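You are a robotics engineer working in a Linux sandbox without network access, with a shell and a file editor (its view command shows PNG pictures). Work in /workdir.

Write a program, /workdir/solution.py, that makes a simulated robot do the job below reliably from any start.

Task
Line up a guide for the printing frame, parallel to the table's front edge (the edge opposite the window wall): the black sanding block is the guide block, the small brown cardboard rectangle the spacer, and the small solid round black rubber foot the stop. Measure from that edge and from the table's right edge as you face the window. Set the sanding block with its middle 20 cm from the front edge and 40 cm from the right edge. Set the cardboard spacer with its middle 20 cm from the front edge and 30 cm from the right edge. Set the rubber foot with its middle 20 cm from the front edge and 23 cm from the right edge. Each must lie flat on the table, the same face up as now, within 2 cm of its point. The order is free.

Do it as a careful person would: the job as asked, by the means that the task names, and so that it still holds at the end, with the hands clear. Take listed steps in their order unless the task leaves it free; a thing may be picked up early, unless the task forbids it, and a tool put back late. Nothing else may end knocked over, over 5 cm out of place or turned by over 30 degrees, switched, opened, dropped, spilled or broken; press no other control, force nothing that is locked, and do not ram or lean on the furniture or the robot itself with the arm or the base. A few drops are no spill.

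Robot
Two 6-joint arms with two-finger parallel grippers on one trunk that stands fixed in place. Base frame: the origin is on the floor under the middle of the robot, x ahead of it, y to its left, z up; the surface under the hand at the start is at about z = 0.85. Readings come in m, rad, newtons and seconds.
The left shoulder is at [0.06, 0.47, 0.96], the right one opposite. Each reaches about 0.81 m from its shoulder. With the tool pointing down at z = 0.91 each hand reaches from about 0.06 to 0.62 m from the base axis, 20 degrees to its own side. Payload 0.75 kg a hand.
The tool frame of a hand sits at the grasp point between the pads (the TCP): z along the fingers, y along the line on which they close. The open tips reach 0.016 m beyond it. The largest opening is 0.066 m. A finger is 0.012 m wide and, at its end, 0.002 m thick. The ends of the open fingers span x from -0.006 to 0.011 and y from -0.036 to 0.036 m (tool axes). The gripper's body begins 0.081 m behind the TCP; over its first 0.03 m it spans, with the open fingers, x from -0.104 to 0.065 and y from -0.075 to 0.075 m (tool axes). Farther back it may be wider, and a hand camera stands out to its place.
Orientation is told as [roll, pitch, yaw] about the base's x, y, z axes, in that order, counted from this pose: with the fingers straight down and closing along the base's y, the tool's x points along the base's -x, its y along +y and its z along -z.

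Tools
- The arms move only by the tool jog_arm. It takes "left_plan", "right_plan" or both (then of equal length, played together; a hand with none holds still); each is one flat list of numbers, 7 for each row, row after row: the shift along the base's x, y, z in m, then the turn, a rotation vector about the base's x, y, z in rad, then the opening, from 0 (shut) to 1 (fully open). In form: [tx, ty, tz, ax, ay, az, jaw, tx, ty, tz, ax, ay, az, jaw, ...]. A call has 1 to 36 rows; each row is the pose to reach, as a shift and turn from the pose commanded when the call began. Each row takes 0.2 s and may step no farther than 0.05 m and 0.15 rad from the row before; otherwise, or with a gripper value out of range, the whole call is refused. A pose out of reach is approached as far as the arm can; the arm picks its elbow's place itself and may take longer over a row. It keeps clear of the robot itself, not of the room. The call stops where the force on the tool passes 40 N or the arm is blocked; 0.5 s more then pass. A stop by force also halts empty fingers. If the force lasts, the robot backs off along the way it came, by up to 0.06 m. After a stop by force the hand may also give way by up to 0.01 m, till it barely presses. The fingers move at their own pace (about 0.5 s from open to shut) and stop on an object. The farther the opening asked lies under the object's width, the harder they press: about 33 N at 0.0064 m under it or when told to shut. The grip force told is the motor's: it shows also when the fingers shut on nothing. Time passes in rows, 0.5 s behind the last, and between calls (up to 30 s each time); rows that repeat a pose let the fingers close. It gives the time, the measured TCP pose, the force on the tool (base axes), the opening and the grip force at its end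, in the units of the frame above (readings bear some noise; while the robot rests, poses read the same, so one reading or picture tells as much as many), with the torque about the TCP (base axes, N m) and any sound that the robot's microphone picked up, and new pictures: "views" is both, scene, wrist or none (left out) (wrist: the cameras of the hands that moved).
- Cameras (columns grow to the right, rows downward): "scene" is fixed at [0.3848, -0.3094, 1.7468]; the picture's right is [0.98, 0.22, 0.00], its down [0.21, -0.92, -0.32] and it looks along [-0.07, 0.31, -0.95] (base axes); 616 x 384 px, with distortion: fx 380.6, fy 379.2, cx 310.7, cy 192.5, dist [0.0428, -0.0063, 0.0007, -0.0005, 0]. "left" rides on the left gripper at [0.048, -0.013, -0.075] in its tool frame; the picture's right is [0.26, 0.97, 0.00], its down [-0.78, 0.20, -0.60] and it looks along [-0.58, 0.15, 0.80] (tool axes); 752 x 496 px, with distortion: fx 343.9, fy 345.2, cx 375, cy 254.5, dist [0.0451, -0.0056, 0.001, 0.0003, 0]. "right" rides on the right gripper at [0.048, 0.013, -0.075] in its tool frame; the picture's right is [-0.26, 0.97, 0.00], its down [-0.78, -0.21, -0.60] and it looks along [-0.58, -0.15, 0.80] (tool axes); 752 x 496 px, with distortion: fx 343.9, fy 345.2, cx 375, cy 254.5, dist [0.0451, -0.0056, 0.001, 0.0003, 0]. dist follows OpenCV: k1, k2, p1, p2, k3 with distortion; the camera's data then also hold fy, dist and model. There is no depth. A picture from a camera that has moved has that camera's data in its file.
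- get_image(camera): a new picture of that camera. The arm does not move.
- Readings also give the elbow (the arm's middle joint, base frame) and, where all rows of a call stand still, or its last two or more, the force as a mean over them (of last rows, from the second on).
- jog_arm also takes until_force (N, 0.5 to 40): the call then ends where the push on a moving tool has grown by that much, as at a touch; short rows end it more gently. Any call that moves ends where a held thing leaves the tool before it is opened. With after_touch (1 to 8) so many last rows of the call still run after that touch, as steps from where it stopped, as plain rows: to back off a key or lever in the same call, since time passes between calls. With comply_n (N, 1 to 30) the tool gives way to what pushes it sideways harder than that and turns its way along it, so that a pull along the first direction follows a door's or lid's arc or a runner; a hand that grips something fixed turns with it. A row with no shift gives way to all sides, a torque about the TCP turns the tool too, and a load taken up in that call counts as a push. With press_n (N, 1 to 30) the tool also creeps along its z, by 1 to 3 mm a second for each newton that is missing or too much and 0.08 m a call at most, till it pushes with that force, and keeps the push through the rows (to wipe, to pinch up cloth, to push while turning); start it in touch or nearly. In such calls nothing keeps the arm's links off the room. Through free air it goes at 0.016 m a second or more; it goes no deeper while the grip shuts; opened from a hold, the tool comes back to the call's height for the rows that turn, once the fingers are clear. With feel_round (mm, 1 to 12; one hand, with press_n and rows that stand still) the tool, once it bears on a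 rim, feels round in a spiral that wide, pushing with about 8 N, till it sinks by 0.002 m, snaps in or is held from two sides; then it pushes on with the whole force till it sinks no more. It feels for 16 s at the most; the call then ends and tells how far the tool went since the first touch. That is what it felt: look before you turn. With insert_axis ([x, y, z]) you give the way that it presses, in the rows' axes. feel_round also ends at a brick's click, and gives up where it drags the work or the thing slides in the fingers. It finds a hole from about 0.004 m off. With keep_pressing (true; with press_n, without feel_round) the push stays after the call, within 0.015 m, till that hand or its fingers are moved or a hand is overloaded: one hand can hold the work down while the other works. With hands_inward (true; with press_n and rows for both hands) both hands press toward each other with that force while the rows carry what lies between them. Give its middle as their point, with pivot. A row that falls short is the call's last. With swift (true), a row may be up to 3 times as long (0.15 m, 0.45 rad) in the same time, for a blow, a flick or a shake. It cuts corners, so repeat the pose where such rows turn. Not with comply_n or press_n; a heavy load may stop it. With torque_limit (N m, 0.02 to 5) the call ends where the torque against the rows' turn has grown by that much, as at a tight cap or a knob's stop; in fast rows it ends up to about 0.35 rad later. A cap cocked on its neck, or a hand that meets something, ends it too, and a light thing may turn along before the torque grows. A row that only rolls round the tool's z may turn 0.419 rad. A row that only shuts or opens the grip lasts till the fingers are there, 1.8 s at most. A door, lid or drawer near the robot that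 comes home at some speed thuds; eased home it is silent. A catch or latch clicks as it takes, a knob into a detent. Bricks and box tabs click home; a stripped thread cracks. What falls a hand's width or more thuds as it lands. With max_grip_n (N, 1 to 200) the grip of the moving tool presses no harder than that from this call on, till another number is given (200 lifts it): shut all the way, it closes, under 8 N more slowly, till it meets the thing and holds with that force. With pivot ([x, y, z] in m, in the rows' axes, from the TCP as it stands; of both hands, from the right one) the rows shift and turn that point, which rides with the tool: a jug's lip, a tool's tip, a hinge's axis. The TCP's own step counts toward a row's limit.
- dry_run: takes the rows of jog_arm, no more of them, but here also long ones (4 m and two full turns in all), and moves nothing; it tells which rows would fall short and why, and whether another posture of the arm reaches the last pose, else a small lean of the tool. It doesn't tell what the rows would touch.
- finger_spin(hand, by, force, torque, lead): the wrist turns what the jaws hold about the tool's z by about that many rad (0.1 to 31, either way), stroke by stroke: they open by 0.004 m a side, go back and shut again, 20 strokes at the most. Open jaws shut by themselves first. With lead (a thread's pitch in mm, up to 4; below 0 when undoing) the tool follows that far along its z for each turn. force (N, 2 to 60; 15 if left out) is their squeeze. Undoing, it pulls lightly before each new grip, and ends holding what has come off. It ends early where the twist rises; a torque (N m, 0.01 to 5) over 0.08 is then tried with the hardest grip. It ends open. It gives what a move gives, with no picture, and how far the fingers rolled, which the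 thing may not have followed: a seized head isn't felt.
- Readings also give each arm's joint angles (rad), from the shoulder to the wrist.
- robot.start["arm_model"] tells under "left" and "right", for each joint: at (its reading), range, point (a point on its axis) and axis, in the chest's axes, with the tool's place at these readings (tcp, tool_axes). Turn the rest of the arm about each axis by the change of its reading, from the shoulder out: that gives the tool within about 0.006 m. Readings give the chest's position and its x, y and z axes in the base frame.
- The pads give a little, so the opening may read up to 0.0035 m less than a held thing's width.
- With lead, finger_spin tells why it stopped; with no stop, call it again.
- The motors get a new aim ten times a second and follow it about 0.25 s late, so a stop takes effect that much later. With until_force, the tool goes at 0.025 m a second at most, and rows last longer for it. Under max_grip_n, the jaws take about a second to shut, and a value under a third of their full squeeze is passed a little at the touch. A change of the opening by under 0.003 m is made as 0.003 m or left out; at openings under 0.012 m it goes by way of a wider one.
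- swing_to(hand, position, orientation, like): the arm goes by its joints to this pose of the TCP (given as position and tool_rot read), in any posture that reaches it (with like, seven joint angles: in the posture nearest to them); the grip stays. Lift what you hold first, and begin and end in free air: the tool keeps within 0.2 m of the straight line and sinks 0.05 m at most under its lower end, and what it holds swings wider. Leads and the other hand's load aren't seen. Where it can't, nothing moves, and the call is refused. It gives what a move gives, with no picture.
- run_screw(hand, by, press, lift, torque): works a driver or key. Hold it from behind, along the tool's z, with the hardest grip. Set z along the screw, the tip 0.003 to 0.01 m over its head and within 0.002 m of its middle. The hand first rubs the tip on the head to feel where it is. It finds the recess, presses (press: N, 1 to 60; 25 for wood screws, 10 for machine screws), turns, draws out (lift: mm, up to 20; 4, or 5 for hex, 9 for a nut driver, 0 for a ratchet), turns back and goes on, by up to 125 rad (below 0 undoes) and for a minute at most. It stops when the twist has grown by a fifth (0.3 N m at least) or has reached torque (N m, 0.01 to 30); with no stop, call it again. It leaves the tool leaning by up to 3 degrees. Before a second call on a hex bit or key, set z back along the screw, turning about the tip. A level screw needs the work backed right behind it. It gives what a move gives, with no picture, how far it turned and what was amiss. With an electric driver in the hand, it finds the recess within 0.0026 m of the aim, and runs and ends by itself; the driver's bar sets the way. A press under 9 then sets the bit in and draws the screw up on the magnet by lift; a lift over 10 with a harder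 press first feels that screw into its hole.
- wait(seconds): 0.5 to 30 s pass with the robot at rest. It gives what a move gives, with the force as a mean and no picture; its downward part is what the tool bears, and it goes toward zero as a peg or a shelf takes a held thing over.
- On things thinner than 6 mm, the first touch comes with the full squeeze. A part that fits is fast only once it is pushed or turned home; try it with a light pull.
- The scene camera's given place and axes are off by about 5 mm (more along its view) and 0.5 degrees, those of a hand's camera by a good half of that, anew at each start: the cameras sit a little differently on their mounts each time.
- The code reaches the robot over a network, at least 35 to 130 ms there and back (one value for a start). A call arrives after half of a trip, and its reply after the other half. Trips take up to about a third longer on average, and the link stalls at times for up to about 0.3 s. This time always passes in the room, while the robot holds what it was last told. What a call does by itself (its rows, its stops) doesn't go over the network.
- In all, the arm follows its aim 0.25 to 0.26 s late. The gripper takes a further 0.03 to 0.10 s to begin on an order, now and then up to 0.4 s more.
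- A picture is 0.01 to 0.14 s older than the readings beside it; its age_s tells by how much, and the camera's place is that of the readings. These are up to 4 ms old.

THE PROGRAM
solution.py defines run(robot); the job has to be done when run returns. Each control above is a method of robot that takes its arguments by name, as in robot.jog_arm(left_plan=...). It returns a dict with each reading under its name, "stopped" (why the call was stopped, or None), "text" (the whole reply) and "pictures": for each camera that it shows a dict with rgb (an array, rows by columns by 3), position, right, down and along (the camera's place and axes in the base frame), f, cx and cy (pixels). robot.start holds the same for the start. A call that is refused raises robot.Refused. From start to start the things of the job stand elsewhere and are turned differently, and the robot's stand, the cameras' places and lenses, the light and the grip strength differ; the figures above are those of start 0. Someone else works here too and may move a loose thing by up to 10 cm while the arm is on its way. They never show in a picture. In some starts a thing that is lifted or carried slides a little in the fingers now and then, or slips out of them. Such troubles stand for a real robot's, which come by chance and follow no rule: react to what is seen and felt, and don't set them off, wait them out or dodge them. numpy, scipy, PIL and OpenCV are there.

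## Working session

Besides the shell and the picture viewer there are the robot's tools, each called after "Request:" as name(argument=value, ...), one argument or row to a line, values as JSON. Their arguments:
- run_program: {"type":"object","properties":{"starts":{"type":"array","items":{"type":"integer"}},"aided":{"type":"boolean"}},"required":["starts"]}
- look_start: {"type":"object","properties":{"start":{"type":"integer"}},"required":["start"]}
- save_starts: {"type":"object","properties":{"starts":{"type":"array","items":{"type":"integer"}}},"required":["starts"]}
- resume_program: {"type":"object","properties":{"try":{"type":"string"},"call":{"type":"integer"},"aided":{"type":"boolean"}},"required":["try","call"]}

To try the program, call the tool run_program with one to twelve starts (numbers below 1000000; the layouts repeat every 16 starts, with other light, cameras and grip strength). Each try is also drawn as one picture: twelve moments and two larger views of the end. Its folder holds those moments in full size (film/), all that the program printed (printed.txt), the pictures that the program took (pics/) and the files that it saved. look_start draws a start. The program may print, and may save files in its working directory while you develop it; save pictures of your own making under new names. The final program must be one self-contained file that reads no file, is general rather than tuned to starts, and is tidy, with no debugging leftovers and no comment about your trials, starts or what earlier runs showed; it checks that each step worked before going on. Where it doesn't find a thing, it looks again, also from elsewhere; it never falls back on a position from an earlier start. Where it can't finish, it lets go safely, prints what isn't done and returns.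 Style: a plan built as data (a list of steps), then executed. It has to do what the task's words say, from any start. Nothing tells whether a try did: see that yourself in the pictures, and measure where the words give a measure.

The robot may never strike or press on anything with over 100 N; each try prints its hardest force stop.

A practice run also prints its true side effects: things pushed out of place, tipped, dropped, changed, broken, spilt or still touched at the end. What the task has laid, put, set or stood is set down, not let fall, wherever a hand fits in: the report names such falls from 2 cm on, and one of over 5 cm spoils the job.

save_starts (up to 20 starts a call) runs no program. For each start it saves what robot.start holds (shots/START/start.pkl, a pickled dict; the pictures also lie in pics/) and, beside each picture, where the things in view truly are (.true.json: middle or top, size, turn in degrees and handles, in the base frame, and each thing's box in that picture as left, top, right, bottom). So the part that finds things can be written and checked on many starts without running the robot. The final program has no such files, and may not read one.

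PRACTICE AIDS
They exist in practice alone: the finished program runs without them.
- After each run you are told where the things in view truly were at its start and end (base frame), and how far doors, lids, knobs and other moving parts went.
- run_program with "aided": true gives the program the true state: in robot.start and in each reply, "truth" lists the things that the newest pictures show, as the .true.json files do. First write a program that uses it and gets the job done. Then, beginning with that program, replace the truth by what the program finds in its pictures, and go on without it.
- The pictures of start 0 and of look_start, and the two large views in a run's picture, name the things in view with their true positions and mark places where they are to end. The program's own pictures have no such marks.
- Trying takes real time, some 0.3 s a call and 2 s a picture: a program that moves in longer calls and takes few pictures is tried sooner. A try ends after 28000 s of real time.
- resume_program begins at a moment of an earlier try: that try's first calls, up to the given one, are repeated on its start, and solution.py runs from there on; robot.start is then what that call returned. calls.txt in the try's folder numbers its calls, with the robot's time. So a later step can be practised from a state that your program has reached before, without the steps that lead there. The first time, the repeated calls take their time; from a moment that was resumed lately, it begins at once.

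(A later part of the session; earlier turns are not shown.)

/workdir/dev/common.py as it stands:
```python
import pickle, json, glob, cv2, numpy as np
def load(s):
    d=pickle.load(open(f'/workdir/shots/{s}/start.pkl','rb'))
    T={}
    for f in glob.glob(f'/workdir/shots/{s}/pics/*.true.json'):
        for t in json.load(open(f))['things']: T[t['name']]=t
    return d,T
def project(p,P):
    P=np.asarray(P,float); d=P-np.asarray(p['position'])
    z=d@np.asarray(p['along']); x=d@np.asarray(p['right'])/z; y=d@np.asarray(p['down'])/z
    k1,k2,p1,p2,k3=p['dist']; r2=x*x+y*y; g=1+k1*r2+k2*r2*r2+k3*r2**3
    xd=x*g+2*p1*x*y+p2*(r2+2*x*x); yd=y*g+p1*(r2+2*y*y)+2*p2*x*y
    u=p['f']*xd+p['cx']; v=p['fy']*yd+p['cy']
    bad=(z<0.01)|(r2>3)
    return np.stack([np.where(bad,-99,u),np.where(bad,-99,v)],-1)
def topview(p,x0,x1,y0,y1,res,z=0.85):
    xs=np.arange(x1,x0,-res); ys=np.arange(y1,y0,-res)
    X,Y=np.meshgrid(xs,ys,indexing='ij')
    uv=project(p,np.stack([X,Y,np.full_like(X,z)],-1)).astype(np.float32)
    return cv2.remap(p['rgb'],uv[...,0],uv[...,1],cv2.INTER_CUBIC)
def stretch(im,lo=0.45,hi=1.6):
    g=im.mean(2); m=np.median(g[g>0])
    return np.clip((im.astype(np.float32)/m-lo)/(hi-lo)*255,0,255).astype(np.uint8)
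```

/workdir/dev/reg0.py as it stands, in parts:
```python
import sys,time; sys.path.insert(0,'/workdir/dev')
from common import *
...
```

Request:
run_program(
  starts=[12,13,14,15,21,23,25,26,29,31],
  aided=true,
)

```text
start 12: the program ran to its end; ended at 19 s after 9 calls; force stops 0; side effects: none; picture: runs/004_start12/film.png
truly, at the start (base frame, m): sanding block middle [0.3, 0.117, 0.87], turned -90.0 degrees; work table middle [0.865, 0.504, 0.425], turned -90.0 degrees; cardboard spacer middle [0.286, -0.081, 0.852], turned -90.0 degrees; rubber foot middle [0.315, -0.166, 0.856], turned 60.0 degrees; printing screen middle [0.7, 0.028, 0.859], turned -77.0 degrees; clear tape strip middle [0.725, -0.072, 0.852], its own corners [[0.605, -0.077, 0.852], [0.616, -0.124, 0.852], [0.845, -0.068, 0.852], [0.834, -0.021, 0.852]], 100% lying open
truly, at the end (base frame, m): sanding block middle [0.3, 0.117, 0.87], turned -90.0 degrees; work table middle [0.865, 0.504, 0.425], turned -90.0 degrees; cardboard spacer middle [0.286, -0.081, 0.852], turned -90.0 degrees; rubber foot middle [0.315, -0.166, 0.856], turned 60.0 degrees; printing screen middle [0.7, 0.028, 0.859], turned -77.0 degrees

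start 13: the program ran to its end; ended at 20 s after 9 calls; force stops 0; side effects: none; picture: runs/004_start13/film.png
truly, at the start (base frame, m): sanding block middle [0.264, 0.207, 0.87], turned -90.0 degrees; work table middle [0.865, 0.504, 0.425], turned -90.0 degrees; cardboard spacer middle [0.26, 0.101, 0.852], turned -90.0 degrees; rubber foot middle [0.284, -0.022, 0.856], turned 69.0 degrees; squeegee middle [0.544, 0.55, 0.861], turned -86.0 degrees; printing screen middle [0.7, 0.028, 0.859], turned -77.0 degrees
truly, at the end (base frame, m): sanding block middle [0.264, 0.207, 0.87], turned -90.0 degrees; work table middle [0.865, 0.504, 0.425], turned -90.0 degrees; cardboard spacer middle [0.26, 0.101, 0.852], turned -90.0 degrees; rubber foot middle [0.284, -0.022, 0.856], turned 69.0 degrees; squeegee middle [0.544, 0.55, 0.861], turned -86.0 degrees

start 14: the program ran to its end; ended at 19 s after 9 calls; force stops 0; side effects: none; picture: runs/004_start14/film.png
truly, at the start (base frame, m): sanding block middle [0.3, 0.15, 0.87], turned -90.0 degrees; work table middle [0.865, 0.454, 0.425], turned -90.0 degrees; cardboard spacer middle [0.294, -0.068, 0.852], turned -90.0 degrees; rubber foot middle [0.333, -0.276, 0.856], turned -30.0 degrees
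truly, at the end (base frame, m): sanding block middle [0.3, 0.15, 0.87], turned -90.0 degrees; work table middle [0.865, 0.454, 0.425], turned -90.0 degrees; cardboard spacer middle [0.294, -0.068, 0.852], turned -90.0 degrees; rubber foot middle [0.333, -0.276, 0.856], turned -30.0 degrees; squeegee middle [0.544, 0.5, 0.861], turned -86.0 degrees

start 15: the program ran to its end; ended at 20 s after 9 calls; force stops 0; side effects: none; picture: runs/004_start15/film.png
truly, at the start (base frame, m): sanding block middle [0.3, 0.231, 0.87], turned -90.0 degrees; work table middle [0.865, 0.454, 0.425], turned -90.0 degrees; cardboard spacer middle [0.284, 0.063, 0.852], turned -90.0 degrees; rubber foot middle [0.287, -0.042, 0.856], turned 79.0 degrees; printing screen middle [0.7, -0.023, 0.859], turned -77.0 degrees; clear tape strip middle [0.725, -0.123, 0.852], its own corners [[0.605, -0.127, 0.852], [0.616, -0.174, 0.852], [0.845, -0.118, 0.852], [0.834, -0.071, 0.852]], 100% lying open; squeegee middle [0.544, 0.499, 0.861], turned -86.0 degrees
truly, at the end (base frame, m): sanding block middle [0.3, 0.231, 0.87], turned -90.0 degrees; work table middle [0.865, 0.454, 0.425], turned -90.0 degrees; cardboard spacer middle [0.284, 0.063, 0.852], turned -90.0 degrees; rubber foot middle [0.287, -0.042, 0.856], turned 79.0 degrees; squeegee middle [0.544, 0.499, 0.861], turned -86.0 degrees; cloth tape roll middle [0.705, 0.435, 0.874], turned -90.0 degrees

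start 21: the program ran to its end; ended at 20 s after 9 calls; force stops 0; side effects: none; picture: runs/004_start21/film.png
truly, at the start (base frame, m): sanding block middle [0.265, 0.112, 0.87], turned -90.0 degrees; work table middle [0.865, 0.404, 0.425], turned -90.0 degrees; cardboard spacer middle [0.278, 0.019, 0.852], turned -90.0 degrees; rubber foot middle [0.283, -0.189, 0.856], turned 110.0 degrees; printing screen middle [0.7, -0.073, 0.859], turned -77.0 degrees; clear tape strip middle [0.725, -0.173, 0.852], its own corners [[0.605, -0.177, 0.852], [0.616, -0.224, 0.852], [0.845, -0.168, 0.852], [0.834, -0.121, 0.852]], 100% lying open; squeegee middle [0.544, 0.449, 0.861], turned -86.0 degrees
truly, at the end (base frame, m): sanding block middle [0.265, 0.112, 0.87], turned -90.0 degrees; work table middle [0.865, 0.404, 0.425], turned -90.0 degrees; cardboard spacer middle [0.278, 0.019, 0.852], turned -90.0 degrees; rubber foot middle [0.283, -0.189, 0.856], turned 110.0 degrees; squeegee middle [0.544, 0.449, 0.861], turned -86.0 degrees

start 23: the program ran to its end; ended at 18 s after 9 calls; force stops 0; side effects: none; picture: runs/004_start23/film.png
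truly, at the start (base frame, m): sanding block middle [0.306, 0.204, 0.87], turned -90.0 degrees; work table middle [0.865, 0.454, 0.425], turned -90.0 degrees; cardboard spacer middle [0.288, -0.082, 0.852], turned -90.0 degrees; rubber foot middle [0.272, -0.144, 0.856], turned 69.0 degrees; printing screen middle [0.7, -0.023, 0.859], turned -77.0 degrees
truly, at the end (base frame, m): sanding block middle [0.306, 0.204, 0.87], turned -90.0 degrees; work table middle [0.865, 0.454, 0.425], turned -90.0 degrees; cardboard spacer middle [0.288, -0.082, 0.852], turned -90.0 degrees; rubber foot middle [0.272, -0.144, 0.856], turned 69.0 degrees; squeegee middle [0.544, 0.499, 0.861], turned -86.0 degrees

start 25: the program ran to its end; ended at 20 s after 9 calls; force stops 0; side effects: none; picture: runs/004_start25/film.png
truly, at the start (base frame, m): sanding block middle [0.28, 0.092, 0.87], turned -90.0 degrees; work table middle [0.865, 0.454, 0.425], turned -90.0 degrees; cardboard spacer middle [0.298, -0.003, 0.852], turned -90.0 degrees; rubber foot middle [0.301, -0.096, 0.856], turned 23.0 degrees; printing screen middle [0.7, -0.022, 0.859], turned -77.0 degrees
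truly, at the end (base frame, m): sanding block middle [0.28, 0.092, 0.87], turned -90.0 degrees; work table middle [0.865, 0.454, 0.425], turned -90.0 degrees; cardboard spacer middle [0.298, -0.003, 0.852], turned -90.0 degrees; rubber foot middle [0.301, -0.096, 0.856], turned 23.0 degrees

start 26: the program ran to its end; ended at 20 s after 9 calls; force stops 0; side effects: none; picture: runs/004_start26/film.png
truly, at the start (base frame, m): sanding block middle [0.276, 0.312, 0.87], turned -90.0 degrees; work table middle [0.865, 0.504, 0.425], turned -90.0 degrees; cardboard spacer middle [0.254, 0.072, 0.852], turned -90.0 degrees; rubber foot middle [0.284, -0.003, 0.856], turned -102.0 degrees; printing screen middle [0.7, 0.028, 0.859], turned -77.0 degrees; clear tape strip middle [0.725, -0.072, 0.852], its own corners [[0.605, -0.077, 0.852], [0.616, -0.124, 0.852], [0.845, -0.068, 0.852], [0.834, -0.021, 0.852]], 100% lying open; squeegee middle [0.544, 0.55, 0.861], turned -86.0 degrees
truly, at the end (base frame, m): sanding block middle [0.276, 0.312, 0.87], turned -90.0 degrees; work table middle [0.865, 0.504, 0.425], turned -90.0 degrees; cardboard spacer middle [0.254, 0.072, 0.852], turned -90.0 degrees; rubber foot middle [0.284, -0.003, 0.856], turned -102.0 degrees; squeegee middle [0.544, 0.55, 0.861], turned -86.0 degrees

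start 29: the program ran to its end; ended at 21 s after 9 calls; force stops 0; side effects: none; picture: runs/004_start29/film.png
truly, at the start (base frame, m): sanding block middle [0.264, 0.207, 0.87], turned -90.0 degrees; work table middle [0.865, 0.504, 0.425], turned -90.0 degrees; cardboard spacer middle [0.26, 0.101, 0.852], turned -90.0 degrees; rubber foot middle [0.284, -0.022, 0.856], turned 69.0 degrees; squeegee middle [0.544, 0.55, 0.861], turned -86.0 degrees
truly, at the end (base frame, m): sanding block middle [0.264, 0.207, 0.87], turned -90.0 degrees; work table middle [0.865, 0.504, 0.425], turned -90.0 degrees; cardboard spacer middle [0.26, 0.101, 0.852], turned -90.0 degrees; rubber foot middle [0.284, -0.022, 0.856], turned 69.0 degrees; squeegee middle [0.544, 0.55, 0.861], turned -86.0 degrees

start 31: the program ran to its end; ended at 21 s after 9 calls; force stops 0; side effects: none; picture: runs/004_start31/film.png
truly, at the start (base frame, m): sanding block middle [0.3, 0.231, 0.87], turned -90.0 degrees; work table middle [0.865, 0.454, 0.425], turned -90.0 degrees; cardboard spacer middle [0.284, 0.063, 0.852], turned -90.0 degrees; rubber foot middle [0.287, -0.042, 0.856], turned 79.0 degrees; squeegee middle [0.544, 0.5, 0.861], turned -86.0 degrees; cloth tape roll middle [0.705, 0.435, 0.874], turned -90.0 degrees; printing screen middle [0.7, -0.022, 0.859], turned -77.0 degrees; clear tape strip middle [0.725, -0.122, 0.852], its own corners [[0.605, -0.127, 0.852], [0.616, -0.174, 0.852], [0.845, -0.118, 0.852], [0.834, -0.071, 0.852]], 100% lying open
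truly, at the end (base frame, m): sanding block middle [0.3, 0.231, 0.87], turned -90.0 degrees; work table middle [0.865, 0.454, 0.425], turned -90.0 degrees; cardboard spacer middle [0.284, 0.063, 0.852], turned -90.0 degrees; rubber foot middle [0.287, -0.042, 0.856], turned 79.0 degrees; squeegee middle [0.544, 0.5, 0.861], turned -86.0 degrees; cloth tape roll middle [0.705, 0.435, 0.874], turned -90.0 degrees
```

```bash
cd /workdir; cat >> dev/common.py <<'E'
def dataset():
    import re
    out=[]
    for f in sorted(glob.glob('/workdir/runs/00[34]_start*/log.pkl'),key=lambda f:int(re.search(r'start(\d+)',f)[1])):
        out.append((int(re.search(r'start(\d+)',f)[1]),f))
    return out
def read(f):
    L=pickle.load(open(f,'rb')); T={}
    for tag,r in L[:4]:
        for t in r.get('truth',[]) or []: T[t['name']]=t
    pics=[r['pictures']['scene'] for tag,r in L if tag=='scene' and 'scene' in r.get('pictures',{})]
    p=dict(pics[0]); p['rgb']=np.mean([q['rgb'].astype(np.float32) for q in pics],0)
    return p,T,L
E
python3 - <<'E'
import sys; sys.path.insert(0,'/workdir/dev')
from common import *
ims=[]
for s,f in dataset():
    p,T,L=read(f)
    im=stretch(topview(p,0.12,0.62,-0.48,0.42,0.002))
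    cv2.putText(im,str(s),(5,20),0,0.6,(0,255,0),2)
    ims.append(im[...,::-1])
ims=ims[:20]
cv2.imwrite('/workdir/dev/top.png',np.vstack([np.hstack(ims[4*i:4*i+4]) for i in range(5)]))
E
```

```text
(no output)
```

View /workdir/dev/top.png

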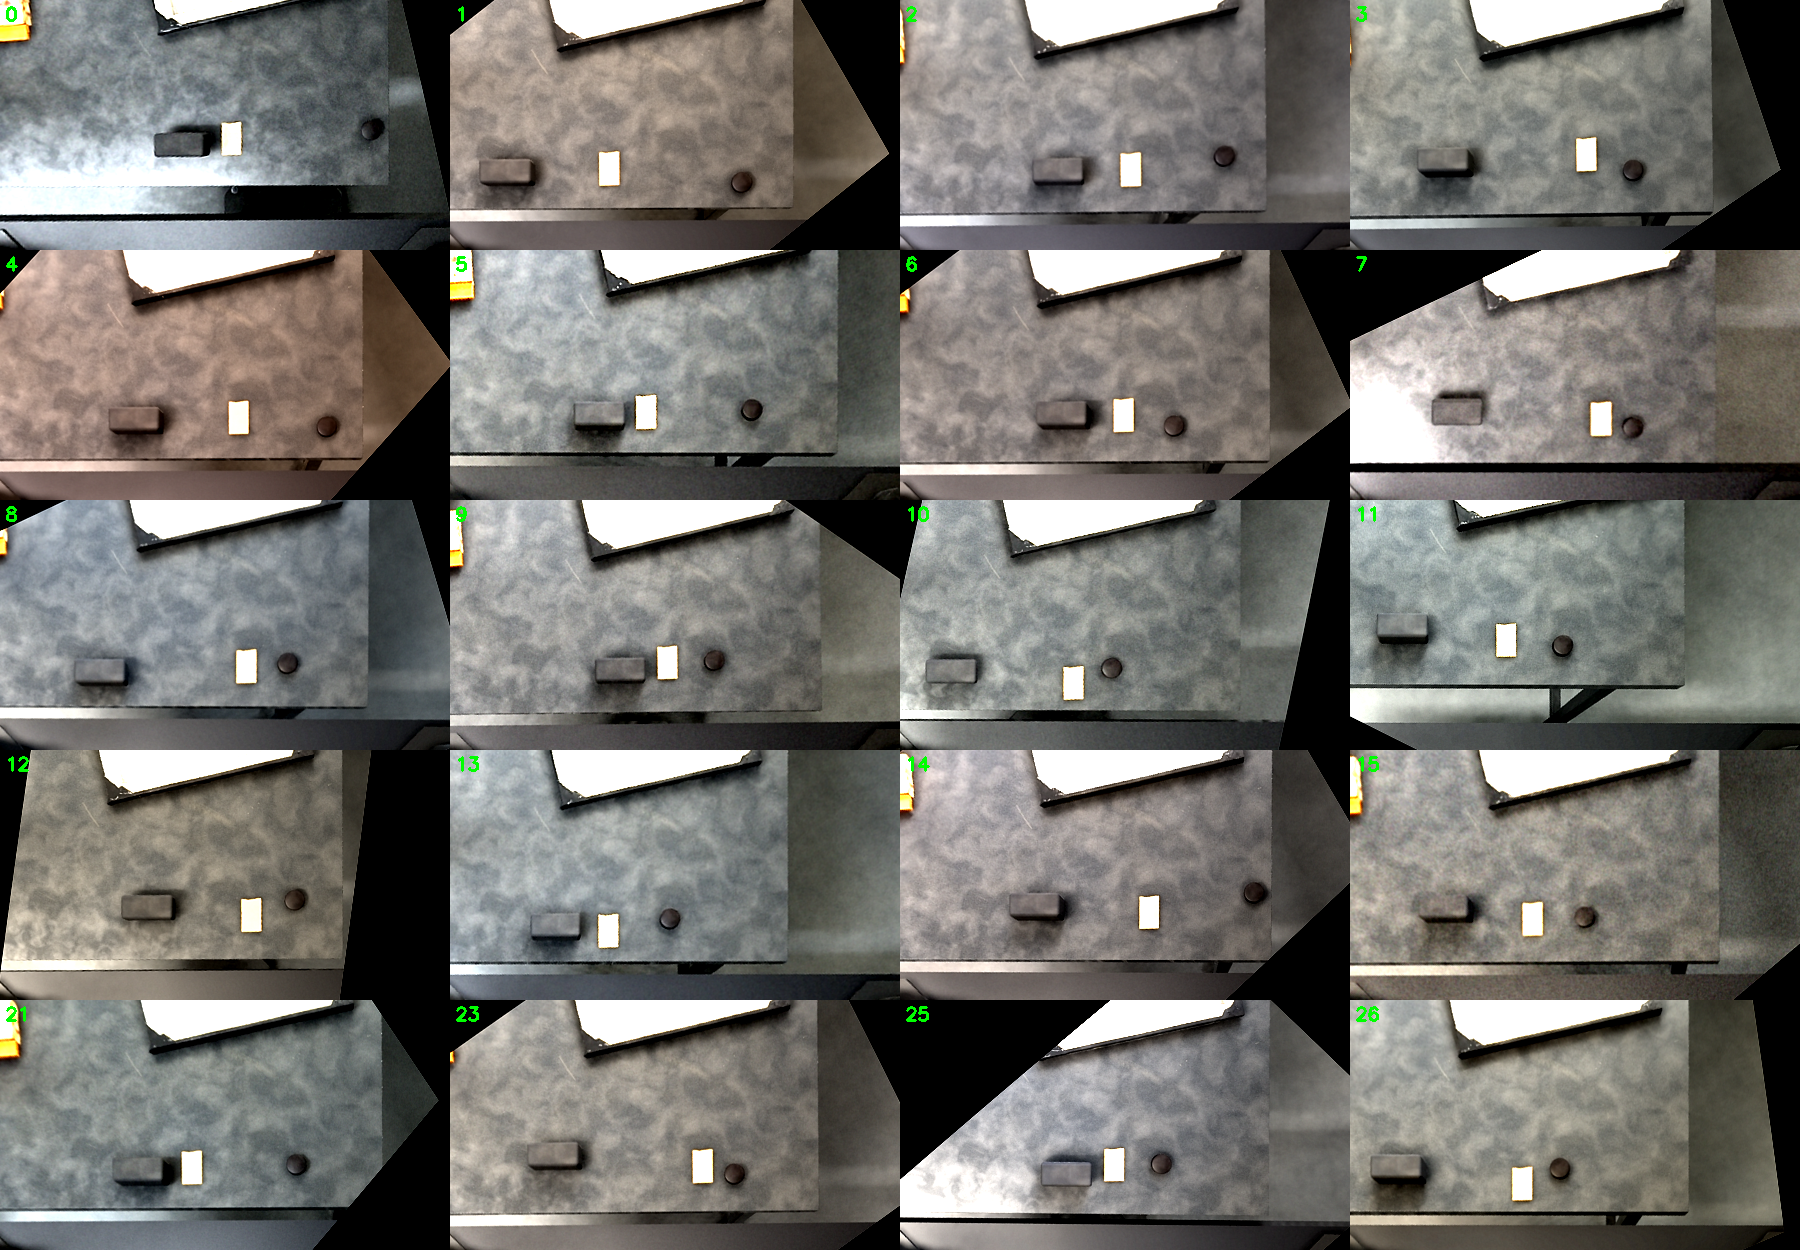

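```bash
cd /workdir; python3 - <<'E'
import sys; sys.path.insert(0,'/workdir/dev')
from common import *
A=[];B=[]
for s,f in dataset()[:16]:
    p,T,L=read(f)
    for tag,r in L:
        if tag=='sanding block': A.append(cv2.resize(stretch(r['pictures']['left']['rgb'][:330,180:580],0.3,1.7),None,fx=.58,fy=.58,interpolation=cv2.INTER_AREA))
        if tag=='rubber foot': B.append(cv2.resize(stretch(r['pictures']['right']['rgb'][:330,130:530],0.3,1.7),None,fx=.58,fy=.58,interpolation=cv2.INTER_AREA))
ims=A+B
cv2.imwrite('/workdir/dev/a.png',np.vstack([np.hstack(ims[8*i:8*i+8]) for i in range(4)])[...,::-1])
E
```

```text
(no output)
```

View /workdir/dev/a.png

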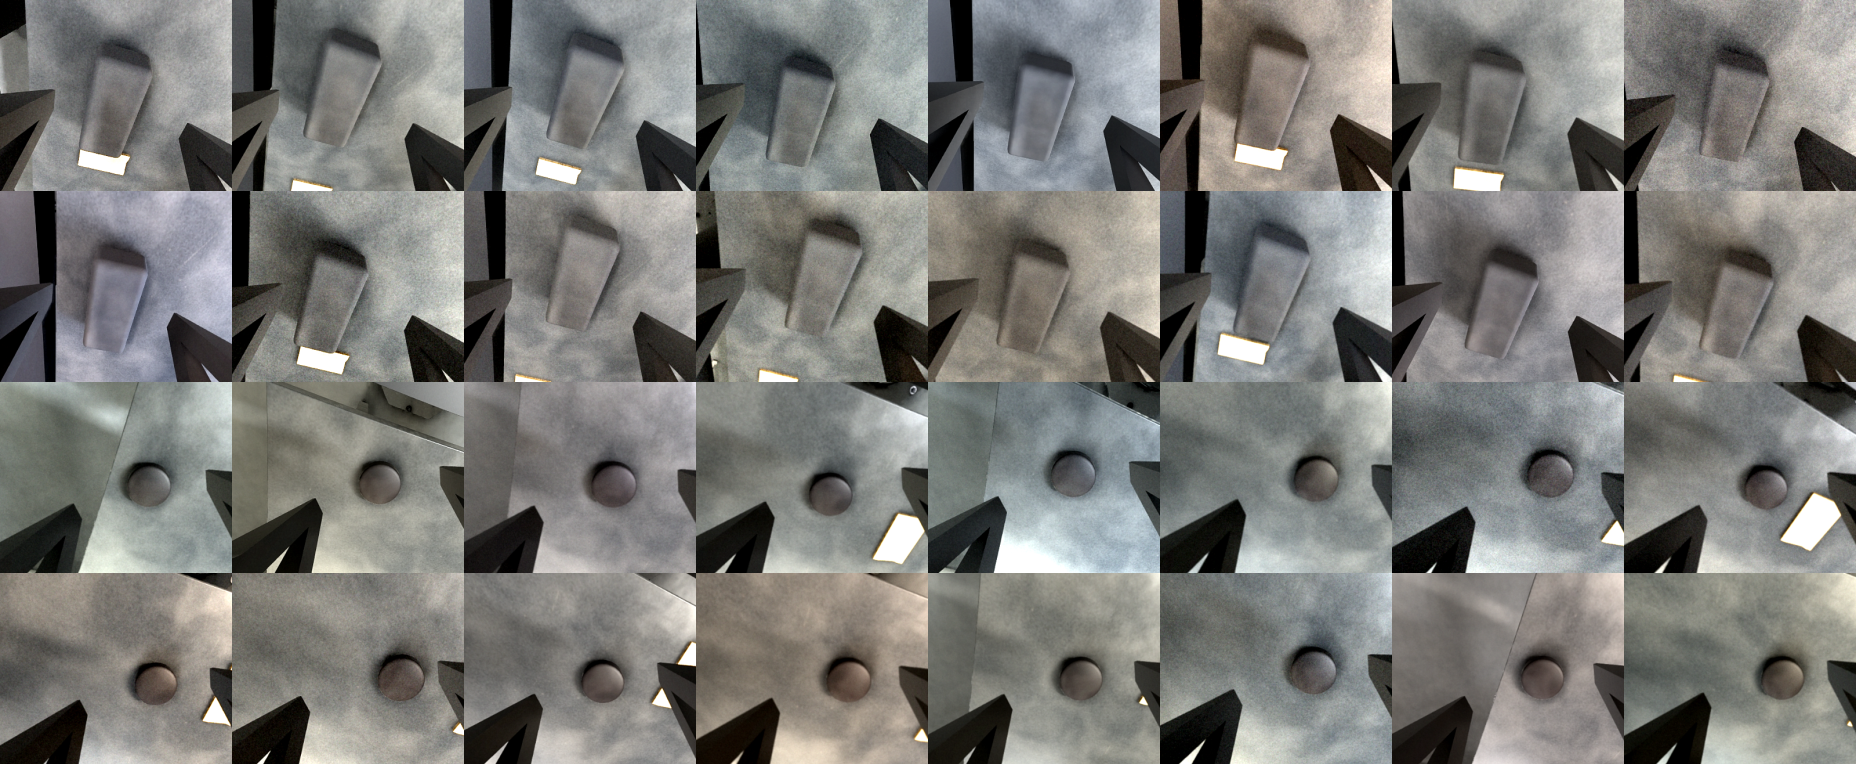

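Request:
save_starts(
  starts=[32,33,34,35,36,37,38,39,40,41,42,43,44,45,46,47,48,49,50,51],
)

```text
shots/32: start.pkl, pics/000_scene.true.json, pics/000_right.true.json, pics/000_left.true.json
shots/33: start.pkl, pics/000_scene.true.json, pics/000_right.true.json, pics/000_left.true.json
shots/34: start.pkl, pics/000_scene.true.json, pics/000_right.true.json, pics/000_left.true.json
shots/35: start.pkl, pics/000_scene.true.json, pics/000_right.true.json, pics/000_left.true.json
shots/36: start.pkl, pics/000_scene.true.json, pics/000_right.true.json, pics/000_left.true.json
shots/37: start.pkl, pics/000_scene.true.json, pics/000_right.true.json, pics/000_left.true.json
shots/38: start.pkl, pics/000_scene.true.json, pics/000_right.true.json, pics/000_left.true.json
shots/39: start.pkl, pics/000_scene.true.json, pics/000_right.true.json, pics/000_left.true.json
shots/40: start.pkl, pics/000_scene.true.json, pics/000_right.true.json, pics/000_left.true.json
shots/41: start.pkl, pics/000_scene.true.json, pics/000_right.true.json, pics/000_left.true.json
shots/42: start.pkl, pics/000_scene.true.json, pics/000_right.true.json, pics/000_left.true.json
shots/43: start.pkl, pics/000_scene.true.json, pics/000_right.true.json, pics/000_left.true.json
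shots/44: start.pkl, pics/000_scene.true.json, pics/000_right.true.json, pics/000_left.true.json
shots/45: start.pkl, pics/000_scene.true.json, pics/000_right.true.json, pics/000_left.true.json
shots/46: start.pkl, pics/000_scene.true.json, pics/000_right.true.json, pics/000_left.true.json
shots/47: start.pkl, pics/000_scene.true.json, pics/000_right.true.json, pics/000_left.true.json
shots/48: start.pkl, pics/000_scene.true.json, pics/000_right.true.json, pics/000_left.true.json
shots/49: start.pkl, pics/000_scene.true.json, pics/000_right.true.json, pics/000_left.true.json
shots/50: start.pkl, pics/000_scene.true.json, pics/000_right.true.json, pics/000_left.true.json
shots/51: start.pkl, pics/000_scene.true.json, pics/000_right.true.json, pics/000_left.true.json
```

Request:
save_starts(
  starts=[52,53,54,55,56,57,58,59,60,61,62,63,64,65,66,67,68,69,70,71],
)

```text
shots/52: start.pkl, pics/000_scene.true.json, pics/000_right.true.json, pics/000_left.true.json
shots/53: start.pkl, pics/000_scene.true.json, pics/000_right.true.json, pics/000_left.true.json
shots/54: start.pkl, pics/000_scene.true.json, pics/000_right.true.json, pics/000_left.true.json
shots/55: start.pkl, pics/000_scene.true.json, pics/000_right.true.json, pics/000_left.true.json
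shots/56: start.pkl, pics/000_scene.true.json, pics/000_right.true.json, pics/000_left.true.json
shots/57: start.pkl, pics/000_scene.true.json, pics/000_right.true.json, pics/000_left.true.json
shots/58: start.pkl, pics/000_scene.true.json, pics/000_right.true.json, pics/000_left.true.json
shots/59: start.pkl, pics/000_scene.true.json, pics/000_right.true.json, pics/000_left.true.json
shots/60: start.pkl, pics/000_scene.true.json, pics/000_right.true.json, pics/000_left.true.json
shots/61: start.pkl, pics/000_scene.true.json, pics/000_right.true.json, pics/000_left.true.json
shots/62: start.pkl, pics/000_scene.true.json, pics/000_right.true.json, pics/000_left.true.json
shots/63: start.pkl, pics/000_scene.true.json, pics/000_right.true.json, pics/000_left.true.json
shots/64: start.pkl, pics/000_scene.true.json, pics/000_right.true.json, pics/000_left.true.json
shots/65: start.pkl, pics/000_scene.true.json, pics/000_right.true.json, pics/000_left.true.json
shots/66: start.pkl, pics/000_scene.true.json, pics/000_right.true.json, pics/000_left.true.json
shots/67: start.pkl, pics/000_scene.true.json, pics/000_right.true.json, pics/000_left.true.json
shots/68: start.pkl, pics/000_scene.true.json, pics/000_right.true.json, pics/000_left.true.json
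shots/69: start.pkl, pics/000_scene.true.json, pics/000_right.true.json, pics/000_left.true.json
shots/70: start.pkl, pics/000_scene.true.json, pics/000_right.true.json, pics/000_left.true.json
shots/71: start.pkl, pics/000_scene.true.json, pics/000_right.true.json, pics/000_left.true.json
```

Request:
save_starts(
  starts=[72,73,74,75,76,77,78,79,80,81,82,83,84,85,86,87,88,89,90,91],
)

```text
shots/72: start.pkl, pics/000_scene.true.json, pics/000_right.true.json, pics/000_left.true.json
shots/73: start.pkl, pics/000_scene.true.json, pics/000_right.true.json, pics/000_left.true.json
shots/74: start.pkl, pics/000_scene.true.json, pics/000_right.true.json, pics/000_left.true.json
shots/75: start.pkl, pics/000_scene.true.json, pics/000_right.true.json, pics/000_left.true.json
shots/76: start.pkl, pics/000_scene.true.json, pics/000_right.true.json, pics/000_left.true.json
shots/77: start.pkl, pics/000_scene.true.json, pics/000_right.true.json, pics/000_left.true.json
shots/78: start.pkl, pics/000_scene.true.json, pics/000_right.true.json, pics/000_left.true.json
shots/79: start.pkl, pics/000_scene.true.json, pics/000_right.true.json, pics/000_left.true.json
shots/80: start.pkl, pics/000_scene.true.json, pics/000_right.true.json, pics/000_left.true.json
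shots/81: start.pkl, pics/000_scene.true.json, pics/000_right.true.json, pics/000_left.true.json
shots/82: start.pkl, pics/000_scene.true.json, pics/000_right.true.json, pics/000_left.true.json
shots/83: start.pkl, pics/000_scene.true.json, pics/000_right.true.json, pics/000_left.true.json
shots/84: start.pkl, pics/000_scene.true.json, pics/000_right.true.json, pics/000_left.true.json
shots/85: start.pkl, pics/000_scene.true.json, pics/000_right.true.json, pics/000_left.true.json
shots/86: start.pkl, pics/000_scene.true.json, pics/000_right.true.json, pics/000_left.true.json
shots/87: start.pkl, pics/000_scene.true.json, pics/000_right.true.json, pics/000_left.true.json
shots/88: start.pkl, pics/000_scene.true.json, pics/000_right.true.json, pics/000_left.true.json
shots/89: start.pkl, pics/000_scene.true.json, pics/000_right.true.json, pics/000_left.true.json
shots/90: start.pkl, pics/000_scene.true.json, pics/000_right.true.json, pics/000_left.true.json
shots/91: start.pkl, pics/000_scene.true.json, pics/000_right.true.json, pics/000_left.true.json
```

```bash
cd /workdir; python3 - <<'E'
import sys; sys.path.insert(0,'/workdir/dev')
from common import *
def inside(p,P,m=3):
    uv=project(p,P); h,w=p['rgb'].shape[:2]
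    return (uv[...,0]>m)&(uv[...,0]<w-m)&(uv[...,1]>m)&(uv[...,1]<h-m)
for s in list(range(16))+list(range(32,92)):
    d,T=load(s); p=d['pictures']['scene']; c=T['work table']['centre']; fx=c[0]-0.665; ry=c[1]-0.766
    t=np.arange(0,0.5,0.01)
    right=inside(p,np.stack([fx+t,np.full_like(t,ry-0.01),t*0+.85],-1)).sum()
    goals=[int(inside(p,np.array([[fx+0.2+a,ry+g+b,.87] for a in(-.035,.035) for b in(-.05,.05)])).sum()) for g in(.4,.3,.23)]
    th=[int(inside(p,np.array([[T[n]['centre'][0]+a,T[n]['centre'][1]+b,.87] for a in(-.03,.03) for b in(-w,w)])).sum()) for n,w in(('sanding block',.05),('cardboard spacer',.02),('rubber foot',.02))]
    if right<25 or min(goals)<4 or min(th)<4 or T['work table']['yaw']!=-90: print(s,'right edge cm',right,'goals',goals,'things',th,T['work table']['yaw'],round(fx,3),round(ry,3))
import collections
print(collections.Counter((load(s)[1]['work table']['centre'][0],load(s)[1]['work table']['centre'][1],load(s)[1]['work table']['size'][2]) for s in range(32,92)))
C=np.array([load(s)[0]['pictures']['scene']['position'] for s in range(32,92)]); print(C.min(0),C.max(0))
print([round(float(np.median(load(s)[0]['pictures']['scene']['rgb']))) for s in range(32,92)])
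E
```

```text
36 right edge cm 18 goals [4, 4, 4] things [4, 4, 4] -90.0 0.2 -0.312
38 right edge cm 24 goals [4, 4, 4] things [4, 4, 4] -90.0 0.2 -0.312
46 right edge cm 23 goals [4, 4, 4] things [4, 4, 4] -90.0 0.2 -0.312
53 right edge cm 0 goals [4, 4, 4] things [4, 4, 4] -90.0 0.2 -0.362
62 right edge cm 23 goals [4, 4, 4] things [4, 4, 4] -90.0 0.2 -0.312
70 right edge cm 16 goals [4, 4, 4] things [4, 4, 4] -90.0 0.2 -0.312
80 right edge cm 22 goals [4, 4, 4] things [4, 4, 4] -90.0 0.25 -0.362
84 right edge cm 15 goals [4, 4, 4] things [4, 4, 4] -90.0 0.2 -0.312
Counter({(0.865, 0.454, 0.85): 34, (0.865, 0.504, 0.85): 14, (0.915, 0.404, 0.85): 4, (0.865, 0.404, 0.85): 4, (0.915, 0.504, 0.85): 4})
[-0.1338 -0.3141  1.6743] [0.6437 0.361  2.0794]
[86, 61, 79, 56, 62, 69, 70, 52, 72, 62, 51, 68, 76, 57, 63, 69, 90, 50, 81, 67, 63, 85, 60, 57, 65, 73, 70, 49, 74, 55, 71, 65, 69, 51, 76, 64, 91, 57, 66, 64, 55, 55, 55, 65, 77, 56, 68, 60, 73, 45, 53, 65, 64, 53, 59, 67, 48, 58, 49, 51]
```

```bash
cd /workdir; cat > dev/p1_vision.py <<'E'
"""Lines up a sanding block, a cardboard spacer and a rubber foot along the table's front edge.

All places are measured in the frame of the fixed scene camera. The hands' own readings are off
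by some millimetres and degrees, so each picture of a hand camera is matched to the mottling of
the table top as the scene camera saw it, which tells where that hand truly is.
"""
import copy
import itertools
from dataclasses import dataclass, replace

import cv2
import numpy as np
from scipy.spatial.transform import Rotation

TABLE_Z = 0.85
CELL = 0.002                       # side of a cell in a top view of the table
WORK_AREA = (0.10, 0.72, -0.56, 0.60)  # x from, x to, y from, y to
FROM_FRONT = 0.20


@dataclass(frozen=True)
class Thing:
    name: str
    length: float
    width: float
    height: float
    from_right: float   # its point, measured from the table's right edge
    goal_yaw: float     # the way its length is to lie: 0 points away from the front edge
    is_round: bool = False
    is_black: bool = True


BLOCK = Thing("sanding block", 0.098, 0.046, 0.040, 0.40, np.pi / 2)
SPACER = Thing("cardboard spacer", 0.064, 0.038, 0.004, 0.30, 0.0, is_black=False)
FOOT = Thing("rubber foot", 0.040, 0.040, 0.012, 0.23, 0.0, is_round=True)
THINGS = (BLOCK, SPACER, FOOT)


# ---------------------------------------------------------------- geometry

def direction(angle):
    return np.stack([np.cos(angle), np.sin(angle)], -1)


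def wrap(angle, period=2 * np.pi):
    return (angle + period / 2) % period - period / 2


def at_height(xy, z):
    xy = np.asarray(xy, float)
    return np.concatenate([xy, np.broadcast_to(z, xy.shape[:-1])[..., None]], -1)


def grid(x_from, x_to, y_from, y_to, cell=CELL):
    return np.stack(np.meshgrid(np.arange(x_from, x_to, cell), np.arange(y_from, y_to, cell), indexing="ij"), -1)


def turned(points, angle):
    c, s = np.cos(angle), np.sin(angle)
    x, y = points[..., 0], points[..., 1]
    return np.stack([c * x - s * y, s * x + c * y], -1)


@dataclass(frozen=True, eq=False)
class Place:
    """Where a thing lies: its middle and the direction of its length."""
    xy: np.ndarray
    yaw: float = 0.0


def distance_to(thing, place, points):
    """How far points on the table are from the thing's footprint (negative inside it)."""
    local = turned(points - place.xy, -place.yaw)
    if thing.is_round:
        return np.linalg.norm(local, axis=-1) - thing.width / 2
    beyond = np.abs(local) - (thing.length / 2, thing.width / 2)
    return np.linalg.norm(np.maximum(beyond, 0), axis=-1) + np.minimum(beyond.max(-1), 0)


def outline(thing, per_part=6):
    """Points and outward normals of the thing's footprint, in eight parts."""
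    share = (np.arange(per_part) + 0.5) / per_part
    if thing.is_round:
        normals = direction((np.arange(8)[:, None] + share) * np.pi / 4)
        return normals * thing.width / 2, normals
    half = np.array([thing.length, thing.width]) / 2
    normals = np.repeat(direction(np.arange(4) * np.pi / 2), 2, 0)[:, None]
    along = turned(normals, np.pi / 2) * (np.tile([-1, 1], 4)[:, None] * share)[..., None]
    return normals * half + along * (half - 0.004), np.broadcast_to(normals, along.shape)


@dataclass(frozen=True)
class Table:
    """The table's front and right edge, as offsets along its own axes, and its turn."""
    yaw: float
    front: float
    right: float

    def inside_by(self, points):
        return (turned(points, -self.yaw) - (self.front, self.right)).min(-1)

    def point(self, from_front, from_right):
        return turned(np.array([self.front + from_front, self.right + from_right]), self.yaw)

    def goal(self, thing):
        return Place(self.point(FROM_FRONT, thing.from_right), self.yaw + thing.goal_yaw)


# ---------------------------------------------------------------- pictures

def blur(image, sigma):
    return cv2.GaussianBlur(image.astype(np.float32), (0, 0), sigma)


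def masked_blur(image, mask, sigma):
    return blur(image * mask, sigma) / (blur(mask, sigma) + 1e-4)


def grown(mask, cells):
    disc = cv2.getStructuringElement(cv2.MORPH_ELLIPSE, (2 * cells + 1, 2 * cells + 1))
    return cv2.dilate(mask.astype(np.uint8), disc) > 0


def sample(image, pixels):
    """The image's values at pixel positions of any shape; zero outside the image."""
    flat = pixels.reshape(-1, 2).astype(np.float32)
    rows = np.concatenate([flat, np.zeros((-len(flat) % 1024, 2), np.float32)]).reshape(-1, 1024, 2)
    values = cv2.remap(image, rows, None, cv2.INTER_LINEAR)
    return values.reshape(-1, *image.shape[2:])[:len(flat)].reshape(*pixels.shape[:-1], *image.shape[2:])


class View:
    """The mean of some pictures from one place, in log brightness, with their camera."""

    def __init__(self, pictures):
        camera = pictures[-1]
        self.position = np.array(camera["position"], float)
        self.axes = np.column_stack([camera["right"], camera["down"], camera["along"]])
        self.focal = np.array([camera["f"], camera.get("fy", camera["f"])])
        self.centre = np.array([camera["cx"], camera["cy"]])
        self.lens = np.array(camera.get("dist", np.zeros(5)), float)
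        rgb = np.mean([np.asarray(p["rgb"], np.float32) for p in pictures], 0)
        pixel_size = (self.position[2] - TABLE_Z) / self.focal[0]
        self.colour = np.log(blur(rgb, np.clip(0.0007 / pixel_size, 0.4, 2.0)) + 4)
        self.grey = self.colour.mean(-1)
        self.clear = np.pad(np.ones(np.subtract(self.grey.shape, 6), np.float32), 3)

    def moved(self, turn, shift, about):
        view = copy.copy(self)
        view.position = about + turn.apply(self.position - about) + shift
        view.axes = turn.as_matrix() @ self.axes
        return view

    def pixels(self, points):
        local = (points - self.position) @ self.axes
        x, y = np.moveaxis(local[..., :2] / np.maximum(local[..., 2:], 1e-3), -1, 0)
        k1, k2, p1, p2, k3 = self.lens
        r2 = np.minimum(x * x + y * y, 3.0)
        radial = 1 + r2 * (k1 + r2 * (k2 + r2 * k3))
        bent = np.stack([x * radial + 2 * p1 * x * y + p2 * (r2 + 2 * x * x),
                         y * radial + 2 * p2 * x * y + p1 * (r2 + 2 * y * y)], -1)
        return np.clip(bent * self.focal + self.centre, -9999, 9999)

    def hide(self, corners):
        """Marks the part of the picture that a convex body covers."""
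        local = (corners - self.position) @ self.axes
        pixels = local[:, :2] / np.maximum(local[:, 2:], 0.002) * self.focal + self.centre
        cv2.fillConvexPoly(self.clear, cv2.convexHull(pixels.astype(np.int32)), 0)

    def read(self, xy, z=TABLE_Z, colour=False):
        """What is seen at these points of a level plane, and whether each is in clear view."""
        pixels = self.pixels(at_height(xy, z))
        return sample(self.colour if colour else self.grey, pixels), sample(self.clear, pixels) > 0.99

    def sees_well(self, xy):
        """Whether these points are seen steeply enough to be measured."""
        return np.linalg.norm(xy - self.position[:2], axis=-1) < 1.6 * (self.position[2] - TABLE_Z)


# ---------------------------------------------------------------- the table's edges

def line_strengths(view, points):
    """For each row of a grid on the table, how clearly a straight edge runs along it."""
    colour, clear = view.read(points, colour=True)
    clear &= view.sees_well(points)
    step = cv2.blur(np.gradient(colour, axis=0), (21, 1))
    size = np.linalg.norm(step, axis=-1)
    usable = cv2.erode(clear.astype(np.uint8), np.ones((5, 21), np.uint8)) > 0
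    long_enough = usable.sum(1) * CELL >= 0.06
    if long_enough.sum() < 10:
        return np.zeros(len(points))
    size = np.log(size / np.median(size[usable]) + 0.5)
    return np.where(long_enough, (size * usable).sum(1) / np.maximum(usable.sum(1), 1), 0)
E
python3 - <<'E'
import sys; sys.path.insert(0,'/workdir/dev')
from common import *
from p1_vision import *
ims=[]
for s,f in dataset()[:20]:
    p,T,L=read(f); v=View([p]); c=T['work table']['centre']; fx=c[0]-0.665; ry=c[1]-0.766
    im=np.full((180,460,3),255,np.uint8)
    for k,(a,col) in enumerate(((0,(0,0,255)),(1,(255,0,0)))):
        best=None
        for yaw in np.radians(np.arange(-2,2.1,0.25)):
            g=grid(0.1,0.5,-0.2,0.4) if a==0 else grid(fx+0.02,fx+0.45,-0.55,-0.15).transpose(1,0,2)
            S=line_strengths(v,turned(g,yaw))
            if best is None or S.max()>best.max(): best=S
        cv2.polylines(im,[np.stack([np.arange(len(best))*2.3,170-best*50],-1).astype(np.int32)],False,col)
        t=int(((fx-0.1) if a==0 else (ry+0.55))/CELL*2.3); cv2.line(im,(t,170),(t,179),col,2)
    for y in(0,1,2): cv2.line(im,(0,170-50*y),(460,170-50*y),(180,180,180))
    cv2.putText(im,str(s),(400,20),0,0.6,(0,120,0),2); ims.append(im)
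cv2.imwrite('/workdir/dev/a.png',np.vstack([np.hstack(ims[4*i:4*i+4]) for i in range(5)]))
E
```

```text
(no output)
```

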